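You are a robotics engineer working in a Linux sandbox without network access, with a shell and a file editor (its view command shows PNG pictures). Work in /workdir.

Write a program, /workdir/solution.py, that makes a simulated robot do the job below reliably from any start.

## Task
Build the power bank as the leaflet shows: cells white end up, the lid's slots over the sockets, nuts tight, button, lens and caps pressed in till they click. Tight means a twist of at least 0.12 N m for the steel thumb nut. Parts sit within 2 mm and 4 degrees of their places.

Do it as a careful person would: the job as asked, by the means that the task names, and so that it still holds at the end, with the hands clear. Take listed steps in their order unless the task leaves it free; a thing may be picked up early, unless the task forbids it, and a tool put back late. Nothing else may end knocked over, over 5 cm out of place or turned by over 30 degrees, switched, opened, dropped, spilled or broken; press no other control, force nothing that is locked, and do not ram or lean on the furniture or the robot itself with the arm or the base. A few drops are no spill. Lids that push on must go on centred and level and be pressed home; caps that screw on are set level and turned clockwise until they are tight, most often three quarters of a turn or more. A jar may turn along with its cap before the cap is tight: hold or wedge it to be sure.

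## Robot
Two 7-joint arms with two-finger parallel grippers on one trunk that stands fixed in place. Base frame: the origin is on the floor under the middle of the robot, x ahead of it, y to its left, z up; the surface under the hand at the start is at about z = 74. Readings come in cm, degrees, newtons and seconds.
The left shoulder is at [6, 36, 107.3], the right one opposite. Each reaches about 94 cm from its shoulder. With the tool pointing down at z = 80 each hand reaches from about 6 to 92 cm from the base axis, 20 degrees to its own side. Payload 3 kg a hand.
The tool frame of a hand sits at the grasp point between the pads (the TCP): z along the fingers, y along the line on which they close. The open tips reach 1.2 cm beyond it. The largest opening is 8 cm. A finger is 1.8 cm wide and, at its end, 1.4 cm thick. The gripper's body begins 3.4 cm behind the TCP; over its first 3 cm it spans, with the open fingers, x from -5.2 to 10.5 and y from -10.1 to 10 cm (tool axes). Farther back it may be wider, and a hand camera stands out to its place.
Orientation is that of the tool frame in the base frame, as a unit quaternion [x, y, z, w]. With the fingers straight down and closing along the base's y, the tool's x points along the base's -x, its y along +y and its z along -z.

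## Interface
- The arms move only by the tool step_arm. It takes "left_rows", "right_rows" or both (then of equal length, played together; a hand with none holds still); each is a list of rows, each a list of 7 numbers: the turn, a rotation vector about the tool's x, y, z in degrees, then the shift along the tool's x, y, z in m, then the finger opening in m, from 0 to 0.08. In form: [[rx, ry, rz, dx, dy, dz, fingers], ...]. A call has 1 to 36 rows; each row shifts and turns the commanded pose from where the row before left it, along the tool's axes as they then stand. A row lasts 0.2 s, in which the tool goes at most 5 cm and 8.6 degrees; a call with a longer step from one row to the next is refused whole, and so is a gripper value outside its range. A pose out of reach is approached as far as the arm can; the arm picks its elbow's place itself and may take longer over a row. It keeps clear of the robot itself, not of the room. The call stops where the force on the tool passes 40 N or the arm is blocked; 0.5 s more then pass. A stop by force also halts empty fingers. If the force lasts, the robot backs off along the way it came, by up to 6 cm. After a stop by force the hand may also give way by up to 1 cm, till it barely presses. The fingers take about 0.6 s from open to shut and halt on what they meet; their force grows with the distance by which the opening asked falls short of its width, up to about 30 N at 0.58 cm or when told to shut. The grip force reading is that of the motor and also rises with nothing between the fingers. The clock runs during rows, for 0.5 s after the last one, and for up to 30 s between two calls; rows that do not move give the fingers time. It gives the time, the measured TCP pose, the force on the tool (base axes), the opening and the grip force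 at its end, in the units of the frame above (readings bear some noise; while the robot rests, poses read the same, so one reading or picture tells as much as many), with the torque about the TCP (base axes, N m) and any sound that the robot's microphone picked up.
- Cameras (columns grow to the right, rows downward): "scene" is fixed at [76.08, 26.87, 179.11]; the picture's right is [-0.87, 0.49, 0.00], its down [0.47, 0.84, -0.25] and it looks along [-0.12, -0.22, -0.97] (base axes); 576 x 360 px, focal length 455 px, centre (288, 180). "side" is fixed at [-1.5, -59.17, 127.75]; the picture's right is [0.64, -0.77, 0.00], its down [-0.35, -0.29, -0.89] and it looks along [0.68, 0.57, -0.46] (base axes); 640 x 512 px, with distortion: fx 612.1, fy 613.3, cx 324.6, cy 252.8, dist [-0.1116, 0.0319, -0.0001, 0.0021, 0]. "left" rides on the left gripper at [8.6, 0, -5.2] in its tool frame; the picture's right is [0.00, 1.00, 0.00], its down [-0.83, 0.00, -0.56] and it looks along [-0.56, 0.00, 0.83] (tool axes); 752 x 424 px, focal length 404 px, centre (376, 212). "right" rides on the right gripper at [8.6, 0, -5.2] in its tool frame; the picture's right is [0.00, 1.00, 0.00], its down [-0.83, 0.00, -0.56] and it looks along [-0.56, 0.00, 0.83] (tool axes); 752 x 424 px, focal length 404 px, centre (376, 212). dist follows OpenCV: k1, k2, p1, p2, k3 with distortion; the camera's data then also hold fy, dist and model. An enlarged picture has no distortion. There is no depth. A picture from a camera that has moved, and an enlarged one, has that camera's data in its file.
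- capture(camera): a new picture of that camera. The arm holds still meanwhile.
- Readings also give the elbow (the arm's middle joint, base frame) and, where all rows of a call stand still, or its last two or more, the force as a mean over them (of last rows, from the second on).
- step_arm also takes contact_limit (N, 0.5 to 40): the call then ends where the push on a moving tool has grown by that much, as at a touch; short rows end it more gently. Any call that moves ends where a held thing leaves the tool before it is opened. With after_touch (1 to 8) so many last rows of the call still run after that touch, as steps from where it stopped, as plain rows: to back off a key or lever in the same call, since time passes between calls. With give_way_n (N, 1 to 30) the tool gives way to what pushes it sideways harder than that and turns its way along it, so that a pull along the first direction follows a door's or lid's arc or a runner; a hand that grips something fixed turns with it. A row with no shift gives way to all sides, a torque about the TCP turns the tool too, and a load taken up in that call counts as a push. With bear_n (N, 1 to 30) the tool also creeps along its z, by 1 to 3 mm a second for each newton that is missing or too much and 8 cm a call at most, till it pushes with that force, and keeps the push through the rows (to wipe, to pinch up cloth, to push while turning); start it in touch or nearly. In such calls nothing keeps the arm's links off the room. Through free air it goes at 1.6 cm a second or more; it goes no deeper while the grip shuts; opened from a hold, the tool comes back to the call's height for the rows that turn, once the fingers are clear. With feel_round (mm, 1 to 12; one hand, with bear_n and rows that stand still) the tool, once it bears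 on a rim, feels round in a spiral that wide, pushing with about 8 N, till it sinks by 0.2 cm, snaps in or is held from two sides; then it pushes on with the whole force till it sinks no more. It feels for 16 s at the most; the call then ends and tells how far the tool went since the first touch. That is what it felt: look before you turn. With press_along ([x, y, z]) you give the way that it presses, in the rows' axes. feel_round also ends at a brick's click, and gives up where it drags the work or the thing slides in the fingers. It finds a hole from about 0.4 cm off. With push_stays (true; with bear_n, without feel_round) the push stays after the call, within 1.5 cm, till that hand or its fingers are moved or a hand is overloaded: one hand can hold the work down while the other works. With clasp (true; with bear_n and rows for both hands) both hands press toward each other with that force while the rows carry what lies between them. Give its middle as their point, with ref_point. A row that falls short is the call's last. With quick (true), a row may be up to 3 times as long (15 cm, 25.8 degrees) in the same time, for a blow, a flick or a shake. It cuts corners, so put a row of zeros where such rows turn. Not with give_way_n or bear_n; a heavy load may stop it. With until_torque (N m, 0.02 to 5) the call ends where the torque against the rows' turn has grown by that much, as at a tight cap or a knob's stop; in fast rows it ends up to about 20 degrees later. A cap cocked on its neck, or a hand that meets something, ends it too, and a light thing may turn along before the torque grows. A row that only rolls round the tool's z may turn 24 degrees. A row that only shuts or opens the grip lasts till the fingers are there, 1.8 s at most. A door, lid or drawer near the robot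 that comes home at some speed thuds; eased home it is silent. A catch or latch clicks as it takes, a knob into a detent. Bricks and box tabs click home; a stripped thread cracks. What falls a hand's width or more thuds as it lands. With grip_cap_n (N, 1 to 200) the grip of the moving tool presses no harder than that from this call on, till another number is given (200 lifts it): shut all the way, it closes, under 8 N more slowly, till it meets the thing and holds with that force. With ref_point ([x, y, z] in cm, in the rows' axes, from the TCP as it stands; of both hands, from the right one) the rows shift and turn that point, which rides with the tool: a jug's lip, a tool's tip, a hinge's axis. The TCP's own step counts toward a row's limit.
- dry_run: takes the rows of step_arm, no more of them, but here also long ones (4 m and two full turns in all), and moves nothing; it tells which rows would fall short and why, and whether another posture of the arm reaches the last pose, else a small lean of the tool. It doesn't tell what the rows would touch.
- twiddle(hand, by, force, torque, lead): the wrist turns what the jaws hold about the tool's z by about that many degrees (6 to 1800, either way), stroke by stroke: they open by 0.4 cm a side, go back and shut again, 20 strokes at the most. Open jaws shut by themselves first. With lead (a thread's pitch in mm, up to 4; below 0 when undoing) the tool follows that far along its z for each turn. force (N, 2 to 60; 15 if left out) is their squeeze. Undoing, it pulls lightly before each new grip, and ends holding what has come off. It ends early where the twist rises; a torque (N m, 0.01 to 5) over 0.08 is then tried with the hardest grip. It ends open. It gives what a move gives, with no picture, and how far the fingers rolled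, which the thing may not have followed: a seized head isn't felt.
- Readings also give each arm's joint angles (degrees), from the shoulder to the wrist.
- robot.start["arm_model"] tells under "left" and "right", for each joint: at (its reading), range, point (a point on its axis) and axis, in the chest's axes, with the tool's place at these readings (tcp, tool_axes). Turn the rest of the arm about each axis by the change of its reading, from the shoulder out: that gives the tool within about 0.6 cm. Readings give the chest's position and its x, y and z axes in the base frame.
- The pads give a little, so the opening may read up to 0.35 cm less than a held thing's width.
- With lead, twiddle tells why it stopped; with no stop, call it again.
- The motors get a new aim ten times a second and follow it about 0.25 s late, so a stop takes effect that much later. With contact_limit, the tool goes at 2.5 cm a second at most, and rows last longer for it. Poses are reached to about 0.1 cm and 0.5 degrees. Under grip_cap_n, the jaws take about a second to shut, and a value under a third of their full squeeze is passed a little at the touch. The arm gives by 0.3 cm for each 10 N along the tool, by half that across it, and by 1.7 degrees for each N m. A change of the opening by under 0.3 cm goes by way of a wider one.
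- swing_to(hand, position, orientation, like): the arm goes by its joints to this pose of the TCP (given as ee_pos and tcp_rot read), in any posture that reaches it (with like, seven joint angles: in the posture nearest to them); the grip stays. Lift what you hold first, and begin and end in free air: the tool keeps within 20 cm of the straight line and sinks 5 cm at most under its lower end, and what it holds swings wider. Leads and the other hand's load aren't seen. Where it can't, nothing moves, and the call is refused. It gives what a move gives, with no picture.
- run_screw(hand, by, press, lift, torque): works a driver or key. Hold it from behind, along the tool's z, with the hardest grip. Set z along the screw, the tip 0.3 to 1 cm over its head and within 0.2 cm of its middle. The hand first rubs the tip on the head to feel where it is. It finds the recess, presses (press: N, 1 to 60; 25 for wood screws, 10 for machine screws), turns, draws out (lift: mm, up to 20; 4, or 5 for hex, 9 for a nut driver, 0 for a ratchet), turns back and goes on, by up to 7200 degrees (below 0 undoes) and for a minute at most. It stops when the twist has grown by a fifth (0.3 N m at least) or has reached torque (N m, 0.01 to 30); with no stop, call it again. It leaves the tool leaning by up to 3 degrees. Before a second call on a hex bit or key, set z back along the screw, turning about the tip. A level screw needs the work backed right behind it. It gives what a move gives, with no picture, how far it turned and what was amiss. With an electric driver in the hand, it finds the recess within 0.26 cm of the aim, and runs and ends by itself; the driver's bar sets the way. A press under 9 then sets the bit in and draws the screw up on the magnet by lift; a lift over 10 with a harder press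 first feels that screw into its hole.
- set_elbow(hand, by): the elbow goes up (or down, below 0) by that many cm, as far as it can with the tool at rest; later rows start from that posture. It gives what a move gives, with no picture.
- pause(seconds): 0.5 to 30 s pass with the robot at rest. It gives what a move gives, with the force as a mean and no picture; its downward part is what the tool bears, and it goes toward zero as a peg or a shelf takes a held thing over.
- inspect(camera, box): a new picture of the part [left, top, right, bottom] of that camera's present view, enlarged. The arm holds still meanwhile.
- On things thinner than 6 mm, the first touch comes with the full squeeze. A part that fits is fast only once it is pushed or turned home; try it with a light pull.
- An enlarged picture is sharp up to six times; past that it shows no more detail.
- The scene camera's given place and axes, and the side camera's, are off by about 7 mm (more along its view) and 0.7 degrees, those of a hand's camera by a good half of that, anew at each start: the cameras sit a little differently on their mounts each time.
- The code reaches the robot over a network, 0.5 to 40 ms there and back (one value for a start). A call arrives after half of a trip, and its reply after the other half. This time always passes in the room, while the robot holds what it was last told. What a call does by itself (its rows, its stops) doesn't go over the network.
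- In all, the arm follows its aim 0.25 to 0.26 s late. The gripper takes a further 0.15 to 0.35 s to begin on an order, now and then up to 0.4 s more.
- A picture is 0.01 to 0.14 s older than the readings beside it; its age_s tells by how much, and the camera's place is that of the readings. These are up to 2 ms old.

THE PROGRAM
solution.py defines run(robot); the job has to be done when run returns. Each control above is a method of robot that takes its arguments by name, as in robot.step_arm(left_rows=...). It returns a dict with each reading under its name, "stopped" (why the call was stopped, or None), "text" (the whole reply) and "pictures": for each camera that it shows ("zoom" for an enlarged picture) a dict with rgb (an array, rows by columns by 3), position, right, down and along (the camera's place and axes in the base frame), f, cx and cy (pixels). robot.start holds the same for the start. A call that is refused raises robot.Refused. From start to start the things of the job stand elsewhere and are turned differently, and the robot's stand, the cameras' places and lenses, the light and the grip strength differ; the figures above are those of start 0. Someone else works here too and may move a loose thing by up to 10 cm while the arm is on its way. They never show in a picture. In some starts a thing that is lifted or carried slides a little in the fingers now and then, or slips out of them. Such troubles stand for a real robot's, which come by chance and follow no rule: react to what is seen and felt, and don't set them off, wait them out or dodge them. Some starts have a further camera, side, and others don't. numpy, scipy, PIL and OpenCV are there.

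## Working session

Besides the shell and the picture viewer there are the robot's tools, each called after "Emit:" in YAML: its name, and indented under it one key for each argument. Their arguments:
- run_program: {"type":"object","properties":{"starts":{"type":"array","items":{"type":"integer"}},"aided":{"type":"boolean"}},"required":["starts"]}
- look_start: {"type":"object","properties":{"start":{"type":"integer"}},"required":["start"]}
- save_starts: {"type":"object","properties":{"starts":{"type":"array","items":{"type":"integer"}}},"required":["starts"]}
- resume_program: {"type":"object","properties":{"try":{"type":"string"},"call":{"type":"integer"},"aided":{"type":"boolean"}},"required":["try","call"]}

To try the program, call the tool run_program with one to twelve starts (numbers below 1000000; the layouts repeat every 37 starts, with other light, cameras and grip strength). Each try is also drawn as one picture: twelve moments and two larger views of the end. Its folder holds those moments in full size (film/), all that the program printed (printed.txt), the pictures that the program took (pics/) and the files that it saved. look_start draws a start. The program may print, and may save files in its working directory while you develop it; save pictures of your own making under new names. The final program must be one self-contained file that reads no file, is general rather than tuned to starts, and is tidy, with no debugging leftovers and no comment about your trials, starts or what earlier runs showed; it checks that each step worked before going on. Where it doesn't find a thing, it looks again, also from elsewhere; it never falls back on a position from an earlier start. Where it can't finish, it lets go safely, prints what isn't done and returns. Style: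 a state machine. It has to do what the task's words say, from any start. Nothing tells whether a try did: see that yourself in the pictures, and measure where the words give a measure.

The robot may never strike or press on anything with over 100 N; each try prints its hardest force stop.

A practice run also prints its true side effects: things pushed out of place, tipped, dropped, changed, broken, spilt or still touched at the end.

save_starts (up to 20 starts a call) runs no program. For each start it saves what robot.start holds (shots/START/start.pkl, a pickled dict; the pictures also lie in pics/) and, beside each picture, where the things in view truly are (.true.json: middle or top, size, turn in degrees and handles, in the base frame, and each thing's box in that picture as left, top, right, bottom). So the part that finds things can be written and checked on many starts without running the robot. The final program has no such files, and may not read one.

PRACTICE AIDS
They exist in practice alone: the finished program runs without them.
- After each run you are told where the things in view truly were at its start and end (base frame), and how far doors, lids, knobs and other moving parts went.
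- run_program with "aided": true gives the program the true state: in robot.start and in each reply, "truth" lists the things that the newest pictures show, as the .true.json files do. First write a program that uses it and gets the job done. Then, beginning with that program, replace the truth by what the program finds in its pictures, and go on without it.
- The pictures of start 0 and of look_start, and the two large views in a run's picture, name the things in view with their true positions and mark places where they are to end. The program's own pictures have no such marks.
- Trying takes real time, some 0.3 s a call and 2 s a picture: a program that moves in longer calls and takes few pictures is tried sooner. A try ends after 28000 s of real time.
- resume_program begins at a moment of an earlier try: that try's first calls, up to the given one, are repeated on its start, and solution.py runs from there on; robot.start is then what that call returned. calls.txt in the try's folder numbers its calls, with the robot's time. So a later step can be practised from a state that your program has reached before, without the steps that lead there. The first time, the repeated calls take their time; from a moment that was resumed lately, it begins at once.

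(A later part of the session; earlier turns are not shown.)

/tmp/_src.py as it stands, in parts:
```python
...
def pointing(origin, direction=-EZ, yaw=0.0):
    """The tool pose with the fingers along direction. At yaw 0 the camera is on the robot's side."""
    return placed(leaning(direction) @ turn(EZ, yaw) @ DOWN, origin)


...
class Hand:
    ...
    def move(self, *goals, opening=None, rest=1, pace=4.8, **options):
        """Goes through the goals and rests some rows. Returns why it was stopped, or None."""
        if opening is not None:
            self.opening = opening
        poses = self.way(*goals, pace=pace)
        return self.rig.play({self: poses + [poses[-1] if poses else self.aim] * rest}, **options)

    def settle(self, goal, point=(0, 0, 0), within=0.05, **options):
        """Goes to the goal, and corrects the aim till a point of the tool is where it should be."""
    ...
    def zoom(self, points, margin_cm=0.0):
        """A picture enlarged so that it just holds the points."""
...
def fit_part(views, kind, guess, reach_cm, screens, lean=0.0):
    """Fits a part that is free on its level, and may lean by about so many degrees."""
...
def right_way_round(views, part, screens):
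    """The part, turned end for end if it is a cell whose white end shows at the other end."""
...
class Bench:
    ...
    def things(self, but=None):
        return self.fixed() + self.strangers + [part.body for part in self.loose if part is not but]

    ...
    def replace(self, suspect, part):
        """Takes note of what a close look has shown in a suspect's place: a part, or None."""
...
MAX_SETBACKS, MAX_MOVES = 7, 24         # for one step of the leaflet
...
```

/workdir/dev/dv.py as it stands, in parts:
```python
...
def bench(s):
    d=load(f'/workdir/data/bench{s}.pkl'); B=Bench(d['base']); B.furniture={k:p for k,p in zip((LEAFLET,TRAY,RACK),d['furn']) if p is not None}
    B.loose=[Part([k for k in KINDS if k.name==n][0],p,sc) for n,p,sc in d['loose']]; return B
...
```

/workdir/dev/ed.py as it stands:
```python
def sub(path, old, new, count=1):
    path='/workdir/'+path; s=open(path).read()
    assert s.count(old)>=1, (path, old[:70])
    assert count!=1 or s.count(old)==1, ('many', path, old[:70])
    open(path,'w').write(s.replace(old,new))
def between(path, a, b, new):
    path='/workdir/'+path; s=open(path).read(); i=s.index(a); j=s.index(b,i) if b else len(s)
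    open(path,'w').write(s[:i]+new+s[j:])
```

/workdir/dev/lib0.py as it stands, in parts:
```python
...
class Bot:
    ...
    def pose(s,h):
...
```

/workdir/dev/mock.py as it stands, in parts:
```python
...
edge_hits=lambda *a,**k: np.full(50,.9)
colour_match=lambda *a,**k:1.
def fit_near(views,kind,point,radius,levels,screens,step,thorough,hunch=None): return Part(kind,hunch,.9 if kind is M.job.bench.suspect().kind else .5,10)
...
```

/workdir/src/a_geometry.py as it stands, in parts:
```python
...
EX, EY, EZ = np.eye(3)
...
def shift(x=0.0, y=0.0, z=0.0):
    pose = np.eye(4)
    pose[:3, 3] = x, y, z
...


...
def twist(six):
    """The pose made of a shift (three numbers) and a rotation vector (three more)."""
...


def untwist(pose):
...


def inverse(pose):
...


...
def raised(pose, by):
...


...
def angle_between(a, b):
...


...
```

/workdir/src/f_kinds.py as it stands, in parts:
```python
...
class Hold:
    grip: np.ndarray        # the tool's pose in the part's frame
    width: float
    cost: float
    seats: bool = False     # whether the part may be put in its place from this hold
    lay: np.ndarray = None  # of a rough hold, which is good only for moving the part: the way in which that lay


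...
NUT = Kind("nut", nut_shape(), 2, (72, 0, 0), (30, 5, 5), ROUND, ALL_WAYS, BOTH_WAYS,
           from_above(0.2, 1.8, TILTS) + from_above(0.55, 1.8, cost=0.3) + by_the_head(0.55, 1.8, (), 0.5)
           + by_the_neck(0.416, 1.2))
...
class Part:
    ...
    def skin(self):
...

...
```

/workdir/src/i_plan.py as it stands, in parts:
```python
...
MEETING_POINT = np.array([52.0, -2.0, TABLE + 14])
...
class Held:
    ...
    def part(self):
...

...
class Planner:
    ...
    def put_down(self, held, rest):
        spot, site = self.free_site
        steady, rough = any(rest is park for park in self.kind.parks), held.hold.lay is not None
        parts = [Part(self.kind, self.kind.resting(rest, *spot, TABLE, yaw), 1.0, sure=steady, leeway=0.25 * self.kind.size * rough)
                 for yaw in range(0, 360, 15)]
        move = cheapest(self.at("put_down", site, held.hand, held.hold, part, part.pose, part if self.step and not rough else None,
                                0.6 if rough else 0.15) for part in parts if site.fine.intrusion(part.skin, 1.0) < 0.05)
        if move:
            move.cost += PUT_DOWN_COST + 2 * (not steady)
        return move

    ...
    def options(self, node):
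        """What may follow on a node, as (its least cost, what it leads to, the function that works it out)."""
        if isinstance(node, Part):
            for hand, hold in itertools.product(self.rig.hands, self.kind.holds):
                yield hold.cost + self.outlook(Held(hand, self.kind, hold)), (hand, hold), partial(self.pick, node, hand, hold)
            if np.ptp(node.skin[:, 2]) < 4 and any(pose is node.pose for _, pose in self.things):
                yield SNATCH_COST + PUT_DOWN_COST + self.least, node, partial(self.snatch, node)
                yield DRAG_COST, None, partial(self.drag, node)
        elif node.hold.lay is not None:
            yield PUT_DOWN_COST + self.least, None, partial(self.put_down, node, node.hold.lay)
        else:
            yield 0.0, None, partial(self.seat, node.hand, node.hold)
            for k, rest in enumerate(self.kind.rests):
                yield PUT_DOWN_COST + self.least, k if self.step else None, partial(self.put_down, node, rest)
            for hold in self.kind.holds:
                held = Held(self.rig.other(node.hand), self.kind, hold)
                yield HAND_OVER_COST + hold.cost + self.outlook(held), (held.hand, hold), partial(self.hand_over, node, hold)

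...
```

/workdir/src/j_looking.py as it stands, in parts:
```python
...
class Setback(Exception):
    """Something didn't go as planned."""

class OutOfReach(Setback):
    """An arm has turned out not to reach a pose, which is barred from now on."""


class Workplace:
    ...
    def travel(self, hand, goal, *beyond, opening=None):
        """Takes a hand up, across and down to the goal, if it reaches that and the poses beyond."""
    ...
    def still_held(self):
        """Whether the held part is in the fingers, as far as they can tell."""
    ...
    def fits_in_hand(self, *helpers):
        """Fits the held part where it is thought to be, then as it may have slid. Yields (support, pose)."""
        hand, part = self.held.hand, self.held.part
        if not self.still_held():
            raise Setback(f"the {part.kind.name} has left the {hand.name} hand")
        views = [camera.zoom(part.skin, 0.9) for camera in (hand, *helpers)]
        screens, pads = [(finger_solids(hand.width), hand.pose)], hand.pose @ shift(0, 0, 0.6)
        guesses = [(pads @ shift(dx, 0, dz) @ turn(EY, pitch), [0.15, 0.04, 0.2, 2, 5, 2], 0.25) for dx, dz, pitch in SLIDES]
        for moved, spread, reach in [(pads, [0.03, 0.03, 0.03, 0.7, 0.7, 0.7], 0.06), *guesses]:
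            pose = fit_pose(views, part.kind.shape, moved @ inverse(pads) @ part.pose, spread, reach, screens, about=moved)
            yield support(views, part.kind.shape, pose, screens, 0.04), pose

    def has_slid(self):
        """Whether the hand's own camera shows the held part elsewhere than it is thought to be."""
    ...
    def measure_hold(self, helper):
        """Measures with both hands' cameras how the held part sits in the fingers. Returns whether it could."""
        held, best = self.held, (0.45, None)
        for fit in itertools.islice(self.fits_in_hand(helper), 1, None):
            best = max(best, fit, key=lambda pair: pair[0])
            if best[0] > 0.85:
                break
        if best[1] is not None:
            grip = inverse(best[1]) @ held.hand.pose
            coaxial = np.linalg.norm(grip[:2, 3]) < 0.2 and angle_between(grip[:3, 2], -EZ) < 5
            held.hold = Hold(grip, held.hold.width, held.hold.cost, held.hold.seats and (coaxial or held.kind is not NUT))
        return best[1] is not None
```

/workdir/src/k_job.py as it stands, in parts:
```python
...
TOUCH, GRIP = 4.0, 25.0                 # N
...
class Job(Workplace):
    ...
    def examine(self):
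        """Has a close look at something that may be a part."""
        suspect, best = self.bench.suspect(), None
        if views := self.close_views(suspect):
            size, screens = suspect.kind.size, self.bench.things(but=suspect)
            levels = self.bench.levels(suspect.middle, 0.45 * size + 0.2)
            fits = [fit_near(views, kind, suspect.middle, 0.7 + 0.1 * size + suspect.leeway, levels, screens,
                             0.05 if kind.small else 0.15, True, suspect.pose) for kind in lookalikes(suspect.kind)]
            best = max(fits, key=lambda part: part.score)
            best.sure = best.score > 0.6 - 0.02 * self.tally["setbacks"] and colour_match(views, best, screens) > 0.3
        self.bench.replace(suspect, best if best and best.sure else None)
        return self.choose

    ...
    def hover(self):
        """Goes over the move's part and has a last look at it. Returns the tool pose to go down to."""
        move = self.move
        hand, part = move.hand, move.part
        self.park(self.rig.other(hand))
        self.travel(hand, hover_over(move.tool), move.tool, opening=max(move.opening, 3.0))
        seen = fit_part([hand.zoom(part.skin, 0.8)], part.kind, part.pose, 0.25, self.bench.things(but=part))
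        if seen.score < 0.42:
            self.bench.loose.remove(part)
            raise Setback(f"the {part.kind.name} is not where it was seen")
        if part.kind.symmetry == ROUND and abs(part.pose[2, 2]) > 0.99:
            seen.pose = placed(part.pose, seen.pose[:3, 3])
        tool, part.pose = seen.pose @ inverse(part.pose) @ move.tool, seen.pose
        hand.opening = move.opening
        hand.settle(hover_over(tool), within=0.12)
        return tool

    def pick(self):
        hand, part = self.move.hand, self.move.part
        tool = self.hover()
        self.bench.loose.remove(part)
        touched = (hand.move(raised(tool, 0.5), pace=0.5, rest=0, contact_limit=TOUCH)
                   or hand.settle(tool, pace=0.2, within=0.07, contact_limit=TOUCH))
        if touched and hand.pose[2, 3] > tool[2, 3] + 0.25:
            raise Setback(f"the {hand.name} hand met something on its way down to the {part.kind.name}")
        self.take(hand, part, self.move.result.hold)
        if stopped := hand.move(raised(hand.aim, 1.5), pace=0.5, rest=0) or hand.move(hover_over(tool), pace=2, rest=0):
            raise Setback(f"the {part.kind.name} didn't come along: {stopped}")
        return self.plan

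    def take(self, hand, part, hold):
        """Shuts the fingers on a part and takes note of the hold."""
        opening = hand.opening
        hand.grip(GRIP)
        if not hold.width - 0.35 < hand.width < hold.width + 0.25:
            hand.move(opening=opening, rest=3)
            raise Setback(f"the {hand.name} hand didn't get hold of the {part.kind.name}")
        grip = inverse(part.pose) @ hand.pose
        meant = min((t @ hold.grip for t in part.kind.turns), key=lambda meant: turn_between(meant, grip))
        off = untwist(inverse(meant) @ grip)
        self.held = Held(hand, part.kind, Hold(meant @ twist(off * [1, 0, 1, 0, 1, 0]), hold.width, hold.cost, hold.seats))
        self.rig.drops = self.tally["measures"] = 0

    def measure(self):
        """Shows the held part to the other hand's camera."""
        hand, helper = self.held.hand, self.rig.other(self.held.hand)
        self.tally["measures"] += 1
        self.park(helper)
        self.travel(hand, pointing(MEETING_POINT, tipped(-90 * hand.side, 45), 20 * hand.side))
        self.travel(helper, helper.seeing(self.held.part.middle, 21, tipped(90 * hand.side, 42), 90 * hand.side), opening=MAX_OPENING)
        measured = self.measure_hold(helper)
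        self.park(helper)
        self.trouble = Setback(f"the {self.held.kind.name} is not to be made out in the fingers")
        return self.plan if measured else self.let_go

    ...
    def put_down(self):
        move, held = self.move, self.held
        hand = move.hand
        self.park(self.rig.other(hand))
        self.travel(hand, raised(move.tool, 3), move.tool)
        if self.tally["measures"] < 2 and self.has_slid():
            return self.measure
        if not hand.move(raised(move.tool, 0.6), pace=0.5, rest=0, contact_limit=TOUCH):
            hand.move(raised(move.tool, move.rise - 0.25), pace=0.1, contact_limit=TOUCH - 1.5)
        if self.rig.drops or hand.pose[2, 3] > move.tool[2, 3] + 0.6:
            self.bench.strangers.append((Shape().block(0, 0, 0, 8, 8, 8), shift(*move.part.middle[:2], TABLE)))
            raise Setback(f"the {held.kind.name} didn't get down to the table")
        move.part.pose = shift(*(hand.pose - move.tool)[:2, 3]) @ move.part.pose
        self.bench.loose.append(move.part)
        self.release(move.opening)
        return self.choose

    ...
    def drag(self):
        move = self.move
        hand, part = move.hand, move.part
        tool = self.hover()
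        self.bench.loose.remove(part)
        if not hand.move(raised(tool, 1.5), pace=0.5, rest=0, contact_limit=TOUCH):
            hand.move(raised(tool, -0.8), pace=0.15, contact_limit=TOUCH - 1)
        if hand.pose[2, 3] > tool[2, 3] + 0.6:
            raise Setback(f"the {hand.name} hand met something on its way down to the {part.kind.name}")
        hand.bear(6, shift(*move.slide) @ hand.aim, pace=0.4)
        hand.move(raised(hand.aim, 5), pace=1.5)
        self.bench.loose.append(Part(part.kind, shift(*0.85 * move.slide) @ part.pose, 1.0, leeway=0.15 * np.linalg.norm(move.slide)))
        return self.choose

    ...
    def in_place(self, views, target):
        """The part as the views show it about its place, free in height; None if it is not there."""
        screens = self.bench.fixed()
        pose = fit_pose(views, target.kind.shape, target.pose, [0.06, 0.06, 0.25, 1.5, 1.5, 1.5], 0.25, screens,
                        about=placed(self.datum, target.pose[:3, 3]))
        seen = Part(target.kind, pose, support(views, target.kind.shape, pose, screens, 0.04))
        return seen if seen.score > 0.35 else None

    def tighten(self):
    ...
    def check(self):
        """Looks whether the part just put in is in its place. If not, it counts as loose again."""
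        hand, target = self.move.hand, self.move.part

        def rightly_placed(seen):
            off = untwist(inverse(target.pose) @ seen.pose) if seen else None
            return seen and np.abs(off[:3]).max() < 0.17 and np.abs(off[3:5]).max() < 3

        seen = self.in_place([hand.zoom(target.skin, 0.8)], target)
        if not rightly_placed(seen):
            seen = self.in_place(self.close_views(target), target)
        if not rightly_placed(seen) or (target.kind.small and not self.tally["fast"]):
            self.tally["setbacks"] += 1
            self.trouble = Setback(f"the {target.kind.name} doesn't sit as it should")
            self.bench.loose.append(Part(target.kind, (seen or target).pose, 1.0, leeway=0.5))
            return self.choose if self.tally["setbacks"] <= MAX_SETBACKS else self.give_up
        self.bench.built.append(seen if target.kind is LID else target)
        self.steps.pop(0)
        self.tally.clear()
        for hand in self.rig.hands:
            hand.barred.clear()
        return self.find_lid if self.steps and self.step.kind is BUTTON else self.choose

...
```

```bash
cd /workdir; cat > /tmp/e1.py <<'EOF'
import sys; sys.path.insert(0,'dev')
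from ed import *
J='src/k_job.py'; L='src/j_looking.py'
sub(L,'''class OutOfReach(Setback):
    """An arm has turned out not to reach a pose, which is barred from now on."""''','''class Rethink(Setback):
    """No harm is done, but the plan doesn't hold: an arm can't reach a pose, or a part lies the other way round."""''')
sub(L,'OutOfReach','Rethink',2); sub(J,'OutOfReach','Rethink')
sub(L,'''            held.hold = Hold(grip, held.hold.width, held.hold.cost, held.hold.seats and (coaxial or held.kind is not NUT))''',
'''            held.hold = replace(held.hold, grip=grip, seats=held.hold.seats and (coaxial or held.kind is not NUT))''')
sub(J,'''            best = max(fits, key=lambda part: part.score)
''','''            best = right_way_round(views, max(fits, key=lambda part: part.score), screens)
''')
sub(J,'''        seen = fit_part([hand.zoom(part.skin, 0.8)], part.kind, part.pose, 0.25, self.bench.things(but=part))
        if seen.score < 0.42:
            self.bench.loose.remove(part)
            raise Setback(f"the {part.kind.name} is not where it was seen")
''','''        views, screens = [hand.zoom(part.skin, 0.8)], self.bench.things(but=part)
        seen = right_way_round(views, fit_part(views, part.kind, part.pose, 0.25, screens), screens)
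        if seen.score < 0.42:
            self.bench.loose.remove(part)
            raise Setback(f"the {part.kind.name} is not where it was seen")
        if seen.pose[:3, 2] @ part.pose[:3, 2] < 0:
            part.pose = seen.pose
            raise Rethink(f"the {part.kind.name} lies the other way round")
''')
sub(J,'''        touched = (hand.move(raised(tool, 0.5), pace=0.5, rest=0, contact_limit=TOUCH)
                   or hand.settle(tool, pace=0.2, within=0.07, contact_limit=TOUCH))
''','''        thin = np.ptp(part.skin[:, 2]) < 0.6        # then the fingertips go right down to what it lies on
        touched = (hand.move(raised(tool, 0.5), pace=0.5, rest=0, contact_limit=TOUCH)
                   or hand.settle(raised(tool, -0.3 * thin), pace=0.2 - 0.1 * thin, within=0.07, contact_limit=TOUCH - 2 * thin))
''')
sub(J,'''        if not hold.width - 0.35 < hand.width < hold.width + 0.25:''','''        if not (0.2 if hold.rough else hold.width - 0.35) < hand.width < hold.width + 0.25:''')
sub(J,'''        self.held = Held(hand, part.kind, Hold(meant @ twist(off * [1, 0, 1, 0, 1, 0]), hold.width, hold.cost, hold.seats))
''','''        width = round(hand.width + 0.1, 1) if hold.rough else hold.width
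        self.held = Held(hand, part.kind, replace(hold, grip=meant @ twist(off * [1, 0, 1, 0, 1, 0]), width=width))
''')
sub(J,'''        self.travel(hand, pointing(MEETING_POINT, tipped''','''        self.travel(hand, pointing(MEETING_POINT + 4 * EZ, tipped''')
sub(J,'''        if self.tally["measures"] < 2 and self.has_slid():
            return self.measure
        if not hand.move(raised(move.tool, 0.6), pace=0.5, rest=0, contact_limit=TOUCH):
            hand.move(raised(move.tool, move.rise - 0.25), pace=0.1, contact_limit=TOUCH - 1.5)
        if self.rig.drops or hand.pose[2, 3] > move.tool[2, 3] + 0.6:
''','''        if not self.still_held():
            raise Setback(f"the {held.kind.name} has left the {hand.name} hand")
        if self.tally["measures"] < 2 and not held.hold.rough and self.has_slid():
            return self.measure
        doubt = 1.8 if held.hold.rough else 0.6
        if not hand.move(raised(move.tool, doubt), pace=0.5, rest=0, contact_limit=TOUCH):
            hand.move(raised(move.tool, move.rise - 0.25), pace=0.1, contact_limit=TOUCH - 1.5)
        if self.rig.drops or hand.pose[2, 3] > move.tool[2, 3] + doubt:
''')
sub(J,'''        self.bench.loose.append(Part(part.kind, shift(*0.85 * move.slide) @ part.pose, 1.0, leeway=0.15 * np.linalg.norm(move.slide)))
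''','''        leeway = (0.25 if part.kind.small else 0.15) * np.linalg.norm(move.slide)
        self.bench.loose.append(Part(part.kind, shift(*0.85 * move.slide) @ part.pose, 1.0, leeway=leeway))
''')
sub(J,'''        return seen if seen.score > 0.35 else None
''','''        return right_way_round(views, seen, screens) if seen.score > 0.35 else None
''')
sub(J,'''            off = untwist(inverse(target.pose) @ seen.pose) if seen else None
            return seen and np.abs(off[:3]).max() < 0.17 and np.abs(off[3:5]).max() < 3
''','''            off = seen.pose[:3, 3] - target.pose[:3, 3]
            return (np.abs(off[:2]).max() < 0.17 and -0.17 - 0.13 * target.kind.small < off[2] < 0.17
                    and angle_between(seen.pose[:3, 2], target.pose[:3, 2]) < 3.5)
''')
sub(J,'''        if not rightly_placed(seen):
''','''        if not (seen and rightly_placed(seen)):
''')
sub(J,'''        if not rightly_placed(seen) or (target''','''        if not (seen and rightly_placed(seen)) or (target''')
K='src/f_kinds.py'
sub(K,'''    lay: np.ndarray = None  # of a rough hold, which is good only for moving the part: the way in which that lay
''','''    lay: np.ndarray = None  # given for a rough hold: the way in which the part lay

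    @property
    def rough(self):
        """Whether the part may have turned in the fingers, so that it can only be set down again."""
        return self.lay is not None
''')
P='src/i_plan.py'
sub(P,'held.hold.lay is not None','held.hold.rough'); sub(P,'node.hold.lay is not None','node.hold.rough')
EOF
python3 /tmp/e1.py; cat dev/dv.py | head -40; export OMP_NUM_THREADS=1; time python3 dev/mock.py 185 190 204 2>&1 | tail -12
```

```text
import glob,pickle,sys,os,time,json
_src=''.join(open(f).read() for f in sorted(glob.glob('/workdir/src/*.py')))
open('/tmp/_src.py','w').write(_src)
exec(compile(_src,'/tmp/_src.py','exec'))
np.set_printoptions(precision=3,suppress=True,linewidth=160)
def load(f): return pickle.load(open(f,'rb'))
def toolof(r,h):
    T=shift(*r[h+'_ee_pos']); T[:3,:3]=Rotation.from_quat(r[h+'_tcp_rot']).as_matrix(); return T
NOM=twist([8.645,0,-5.24,-26.82,-26.82,87.1])
def oldview(f,m=None):
    p=load(f); g=frame(p['position'],p['along'],p['right'])
    return View(p,g@inverse(NOM),NOM if m is None else NOM@twist(m))
def overlay(view,items,scale=1,gain=1.0,own=True):
    im=np.clip(255*(view.rgb[:,:,::-1]/255.)**(1/gain),0,255).astype(np.uint8)
    im=cv2.resize(im,None,fx=scale,fy=scale,interpolation=cv2.INTER_CUBIC)
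    for k,(shape,pose) in enumerate(items):
        others=[it for j,it in enumerate(items) if j!=k] if own else []
        pts,n=view.visible_edges(shape,pose,others)
        for p in view.project(apply(pose,pts)):
            q=((p+0.5)*scale-0.5)*16
            cv2.circle(im,(int(q[0]),int(q[1])),14,[(0,255,255),(255,0,255),(255,255,0)][k%3],-1,cv2.LINE_AA,4)
    return im
def grid(ims,cols,out='/workdir/v/a.png',rot=False,scale=1):
    ims=list(ims)
    if rot: ims=[i[::-1,::-1] for i in ims]
    h=max(i.shape[0] for i in ims); w=max(i.shape[1] for i in ims)
    ims=[np.pad(i,((0,h-i.shape[0]),(0,w-i.shape[1]),(0,0))) for i in ims]
    while len(ims)%cols: ims.append(np.zeros_like(ims[0]))
    im=np.vstack([np.hstack(ims[i:i+cols]) for i in range(0,len(ims),cols)])
    if scale!=1: im=cv2.resize(im,None,fx=scale,fy=scale,interpolation=cv2.INTER_AREA)
    cv2.imwrite(out,im)
def label(im,t,org=(4,14)):
    im=np.ascontiguousarray(im); cv2.putText(im,str(t),org,0,0.5,(0,0,0),3); cv2.putText(im,str(t),org,0,0.5,(0,255,255),1); return im
def dimfit(groups,p0,reaches,fixed=(),sig=0.15):
    """groups: list of (views, build(p)->(shape,pose), screens). Fits the numbers in p on edges."""
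    names=[k for k in p0 if k not in fixed]; p=dict(p0)
    for reach in reaches:
        ms=[];cols=[]
        for views,build,screens in groups:
            shape,pose=build(p)
  SETBACK cell the cell is not where it was seen
  SETBACK charging board the charging board is not where it was seen
  SETBACK contact bar the contact bar is not where it was seen
  SETBACK contact bar the contact bar is not where it was seen
  SETBACK socket board the socket board is not where it was seen
  SETBACK sleeve the sleeve is not where it was seen
  SETBACK lid the lid is not where it was seen
  SETBACK nut the nut is not where it was seen
  SETBACK nut the nut is not where it was seen
  SETBACK lens the lens is not where it was seen
The power bank is built.
204 t 412 calls 243 pics 47 cpu 10 {'examine': 97, 'pick': 216, 'hand_over': 28, 'carry': 17, 'enter': 21, 'press': 26, 'finish': 6} swings 44 Counter() 0
real	0m32.345s
user	0m31.984s
sys	0m0.224s
```

```bash
cd /workdir; cat dev/tfind.py; cat dev/tplan.py; cat dev/mkb.py; cat dev/lk.py; ls runs/039_start246; cat runs/039_start246/printed.txt | tail -5
```

```text
exec(open('/workdir/dev/dv.py').read())
_ad=Bench.adopt
def ad(self,c):
    c=list(c); _ad(self,c); self.rej=getattr(self,'rej',[])+[p for p in c if p not in self.loose and all(distance(p.middle[:2],q.middle[:2])>1.2 or q.kind is not p.kind for q in self.loose)]
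Bench.adopt=ad
def mode(p):
    u=p.pose[2,:3]; k=np.abs(u).argmax(); return ('+-'[int(u[k]<0)]+'xyz'[k])+('' if abs(u[k])>.997 else f'~{math.degrees(math.acos(abs(u[k]))):.0f}')
for s in map(int,sys.argv[1:]):
    o=scene(s); t=time.time(); B=Bench(o['base']); B.take_stock(o['fulls'],o['tiles'])
    errs=[min([distance(th['centre'][:2],p.middle[:2]) for p in B.loose if p.kind.name in th['name']]+[99]) for th in o['truth']]
    import resource; print(s,'t',round(time.time()-t),'MB',resource.getrusage(0).ru_maxrss//1000,'maxerr',[(th['name'],th['centre'],round(e,1)) for th,e in zip(o['truth'],errs) if e>.3],'missing',[k.name for k in KINDS if B.missing(k)])
    print('    min big',min((round(float(p.score),2),p.kind.name) for p in B.loose if not p.kind.small),' '.join(f'{p.kind.name}{mode(p)}:{p.score:.2f}' for p in B.loose if p.kind.small or mode(p)!='+z'))
    print('    rej',' '.join(f'{p.kind.name}@{p.middle[0]:.0f},{p.middle[1]:.0f}:{p.score:.2f}' for p in sorted(B.rej,key=lambda p:-p.score)[:5]))
    msg=[]
    for c in (o.get('close',[]) if 'cal' in o and 'mount' in o['cal']['left'] else []):
        k=KIND[c['kind']]; m=apply(c['pose'],k.middle); p=min([p for p in B.loose if p.kind in lookalikes(k)],key=lambda p:distance(p.middle,m))
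        if k is CHARGER or distance(p.middle,m)>1: continue
        f=max([fit_near(c['views'],q,p.middle,.7,B.levels(m,.45*k.size+.2),B.things(but=p),.05 if k.small else .15,True,p.pose) for q in lookalikes(k)],key=lambda f:f.score); f.sure=True
        B.replace(p,f if f.score>.58 else None); msg.append(f'{f.kind.name[:4]}{mode(f)}:{f.score:.2f}')
    print('    close',*msg)
    pickle.dump(dict(base=B.base,furn=[B.furniture.get(k) for k in(LEAFLET,TRAY,RACK)],loose=[(p.kind.name,p.pose,p.score) for p in B.loose]),open(f'/workdir/data/bench{s}.pkl','wb'))
exec(open('/workdir/dev/dv.py').read())
class FakeRobot:
    start=dict(pictures={h:dict(f=403.7,cx=376,cy=212,rgb=np.zeros((424,752,3))) for h in('left','right')},**{h+k:v for h in('left','right') for k,v in(('_ee_pos',[42,40,108]),('_tcp_rot',[0,1,0,0]),('_width',8),('_joint angles',[0]*7))})
def desc(m): return f"{"snat" if getattr(getattr(m.result,"hold",0),"lay",None) is not None else m.name[:4]}{m.hand.name[0].upper()}"+(f"t{angle_between(m.tool[:3,2],-EZ):.0f}" if angle_between(m.tool[:3,2],-EZ)>5 else '')+(f"^{m.rise:.2f}" if m.rise>.01 else '')+(f"{m.slide[:2].round().astype(int).tolist()}" if m.name=='drag' else '')
def simulate(s,verbose,B=None,first=0):
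    B=B or bench(s); rig=Rig(FakeRobot); out=[s]; T=time.time(); steps=STEPS[first:]; n=0
    B.loose=[p for p in B.loose if not(p.kind is NUT and p.middle[0]>94 and abs(p.middle[1])>40)]
    for p in B.loose:
        p.sure=True
        if p.kind is CELL and p.pose[2,2]>.99 and p.pose[2,3]<73.97: p.pose[2,3]=74
    while steps and n<36:
        step=steps[0]; n+=1
        t=time.time(); own=[p for p in B.loose if p.kind is step.kind]; r=own and next_route(rig,B,steps,B.base,None)
        if not r:
            if own: out.append(f"**{step.kind.name} NONE {[(mode(p),p.middle.round(1).tolist()) for p in own]}({time.time()-t:.0f}s)")
            B.loose=[p for p in B.loose if p not in own[:1]]
        else:
            p=r[0].part; B.loose.remove(p); cost=sum(m.cost for m in r)
            if verbose or p.kind is not step.kind or r[0].name=='drag' or cost>9.5 or time.time()-t>4: out.append(f"{'' if p.kind is step.kind else f'@{20-len(steps)}:'}{p.kind.name[:4]}{mode(p)}:"+'>'.join(map(desc,r))+f"={cost:.1f}"+(f"({time.time()-t:.0f}s)" if time.time()-t>3 else ''))
            def settle(q):
                rest=max(q.kind.rests,key=lambda rest:rest[2,:3]@q.pose[2,:3]); return Part(q.kind,q.kind.resting(rest,*q.middle[:2],TABLE,yaw_of(q.pose@inverse(rest))),sure=True)
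            if r[0].name=='drag': B.loose.append(settle(Part(p.kind,shift(*r[0].slide)@p.pose))); continue
            if r[-1].name=='put_down': B.loose.append(settle(r[-1].part)); continue
        B.built.append(Part(step.kind,B.base@shift(*step.place))); steps=steps[1:]
    print(*out,f'{time.time()-T:.0f}s',flush=True)
if __name__=='__main__' and sys.argv[0].endswith('tplan.py'):
    for s in sys.argv[1:]: simulate(abs(int(s)),int(s)<0)
exec(open('/workdir/dev/lk.py').read())
for run in sys.argv[1:]:
    s=int(run.split('start')[1]); J=state(run,10**6,0); B=J.bench
    ex={}
    for L in stream(f'/workdir/runs/{run}/looks.pkl'):
        if L['tag']=='examine' and L['after'] is not None:
            for p in B.loose:
                if p.kind in lookalikes(KIND[L['kind']]) and distance(p.pose[:3,3],L['before'][:3,3])<.3: p.kind=KIND[L['kind']]; p.pose=L['after']
    pickle.dump(dict(base=B.base,furn=[B.furniture.get(k) for k in(LEAFLET,TRAY,RACK)],loose=[(p.kind.name,p.pose,p.score) for p in B.loose]),open(f'/workdir/data/bench{185+s%37}.pkl','wb'))
    print(s,185+s%37,[k.name for k in KINDS if B.missing(k)])
exec(open('/workdir/dev/dv.py').read())
def stream(path):
    with open(path,'rb') as f:
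        while True:
            try: yield pickle.load(f)
            except EOFError: return
def fatv(o):
    v=View(dict(o,rgb=cv2.imdecode(np.frombuffer(o['png'],np.uint8),1)),o['tool'],o['mount'],[(finger_solids(o['width']),o['tool'])]); v.width=o['width']; return v
def looks(run,ns=None,tag=None,kind=None):
    for L in stream(f'/workdir/runs/{run}/looks.pkl'):
        if (ns is None or L['n'] in ns) and (tag is None or L['tag']==tag) and (kind is None or L['kind']==kind):
            L['views']=[fatv(v) for v in L['views']]; L['k']=KIND[L['kind']]; yield L
def state(run,n,i=-1):
    import io
    g={f'k{i}':k for i,k in enumerate(KINDS)}; g.update({f's{i}':k.shape for i,k in enumerate(KINDS)}); g.update({f'step{i}':s for i,s in enumerate(STEPS)}); g.update(BASE=BASE,TRAY=TRAY,RACK=RACK,LEAFLET=LEAFLET)
    class R:
        Refused=KeyError
        start=dict(pictures={h:dict(f=403.7,cx=376,cy=212,rgb=np.zeros((424,752,3))) for h in('left','right')},**{h+k:v for h in('left','right') for k,v in(('_ee_pos',[42,40,108]),('_tcp_rot',[0,1,0,0]),('_width',8),('_ft_force',[0,0,0]),('_joint angles',[0]*7))})
    J=Job(R); g.update(rig=J.rig,left=J.rig.left,right=J.rig.right)
    class U(pickle.Unpickler):
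        def persistent_load(s,k): return globals()[k[6:]] if k.startswith('class:') else g[k]
    m,name,blob=[x for x in stream(f'/workdir/runs/{run}/states.pkl') if x[0]<=n][i]
    d=U(io.BytesIO(blob)).load(); J.__dict__.update(d['job'])
    for h in J.rig.hands: h.__dict__.update(d['hands'][h.name])
    return J
if __name__=='__main__' and len(sys.argv)>1 and sys.argv[0].endswith('lk.py'):
    ims=[]
    for a in sys.argv[1:]:
        run,ns=a.split(':')
        for L in looks(run,list(map(int,ns.split(',')))):
            for v in L['views']: ims.append(label(overlay(v,[(L['k'].shape,L['before'] if L['after'] is None else L['after'])],gain=1.2),f"{run[-3:]} #{L['n']} {L['tag']} {L['score']:.2f}"))
    grid(ims,2 if len(ims)<=4 else 3,scale=.8 if len(ims)<=4 else .62)
calls.txt
film
film.png
log.txt
looks.pkl
out.pkl
out240.pkl
out279.pkl
out318.pkl
pics
printed.txt
solution.py
states.pkl
Stopped because no button is to be seen. Not put in: 1 x button, 1 x lens, 2 x cap.
371s calls 331 cpu 64 MB 367; #204 the right hand was stopped on its way: stopped (right hand): the held thing; #279 no button is to be seen; #327 no button is to be seen
```

```bash
cd /workdir; sed -i 's/^colour_match=lambda/fit_part=lambda views,kind,guess,*a,**k: Part(kind,guess,.9,10)\ncolour_match=lambda/' dev/mock.py; export OMP_NUM_THREADS=1; (python3 dev/mock.py 185 186 187 188 189 190 191 192 193 194 195 196 197 198 200 > /tmp/m1.txt 2>&1 & python3 dev/mock.py 201 202 203 204 205 206 207 208 209 210 211 212 214 215 > /tmp/m2.txt 2>&1; wait); cat /tmp/m1.txt /tmp/m2.txt | grep -v "is built" | sed -E "s/\{'examine.*\}//" | cut -c1-220
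```

```text
185 t 1308 calls 506 pics 93 cpu 18  swings 42 Counter() 0
  SETBACK cap there is no way to get the cap to its place
186 t 1172 calls 429 pics 86 cpu 28 ) 0.02
  SETBACK contact bar there is no way to get the contact bar to its place
187 t 1298 calls 498 pics 92 cpu 20 ) 0.02
188 t 1295 calls 494 pics 90 cpu 18  swings 43 Counter() 0
189 t 1275 calls 489 pics 90 cpu 16  swings 39 Counter() 0
190 t 1400 calls 562 pics 100 cpu 19  swings 40 Counter() 0
191 t 1308 calls 507 pics 91 cpu 16 ) 0.02
192 t 1414 calls 560 pics 100 cpu 22  swings 46 Counter() 0
193 t 1367 calls 540 pics 97 cpu 22 ) 0.02
  SETBACK nut there is no way to get the nut to its place
194 t 1014 calls 480 pics 85 cpu 17 ) 0.02
195 t 1315 calls 511 pics 93 cpu 16  swings 43 Counter() 0
  SETBACK cell no cell is to be seen
196 t 1290 calls 490 pics 89 cpu 15  swings 41 Counter() 0
197 t 1324 calls 517 pics 95 cpu 16 ) 0.02
198 t 1323 calls 525 pics 97 cpu 23 ) 0
200 t 1354 calls 534 pics 98 cpu 18 ) 0.02
  SETBACK nut there is no way to get the nut to its place
201 t 975 calls 453 pics 83 cpu 16 ) 0.02
Stopped because the contact bar doesn't get to its place. Not put in: 2 x contact bar, 1 x socket board, 1 x sleeve, 1 x lid, 2 x nut, 1 x button, 1 x lens, 2 x cap.
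202 t 708 calls 449 pics 81 cpu 54  swings 15 Counter() 0
203 t 1463 calls 590 pics 102 cpu 20  swings 52 Counter() 0
204 t 1295 calls 501 pics 90 cpu 15  swings 46 Counter() 0
  SETBACK cell no cell is to be seen
  SETBACK nut no nut is to be seen
205 t 989 calls 464 pics 85 cpu 19 ) 0
  SETBACK cap there is no way to get the cap to its place
206 t 1342 calls 530 pics 97 cpu 23 ) 0
  SETBACK cap no cap is to be seen
207 t 1238 calls 467 pics 88 cpu 16 ) 0.02
208 t 1420 calls 564 pics 104 cpu 26 ) 0.02
209 t 1326 calls 513 pics 97 cpu 18  swings 32 Counter() 0
  SETBACK nut there is no way to get the nut to its place
210 t 996 calls 458 pics 83 cpu 15  swings 36 Counter() 0
  SETBACK nut there is no way to get the nut to its place
211 t 999 calls 466 pics 85 cpu 15 ) 0.02
  SETBACK cell no cell is to be seen
  SETBACK nut there is no way to get the nut to its place
212 t 970 calls 447 pics 80 cpu 14 ) 0.02
214 t 1343 calls 524 pics 94 cpu 17 ) 0.02
215 t 1326 calls 519 pics 93 cpu 16  swings 46 Counter() 0
```

```bash
cd /workdir; mkdir -p backup/c1650; cp src/*.py backup/c1650/; cat > dev/o.py <<'EOF'
SKIP=True; MAX_SETBACKS=4
EOF
dev/mk dev/dbg.py dev/o.py
```

```text
2560 solution.py
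```

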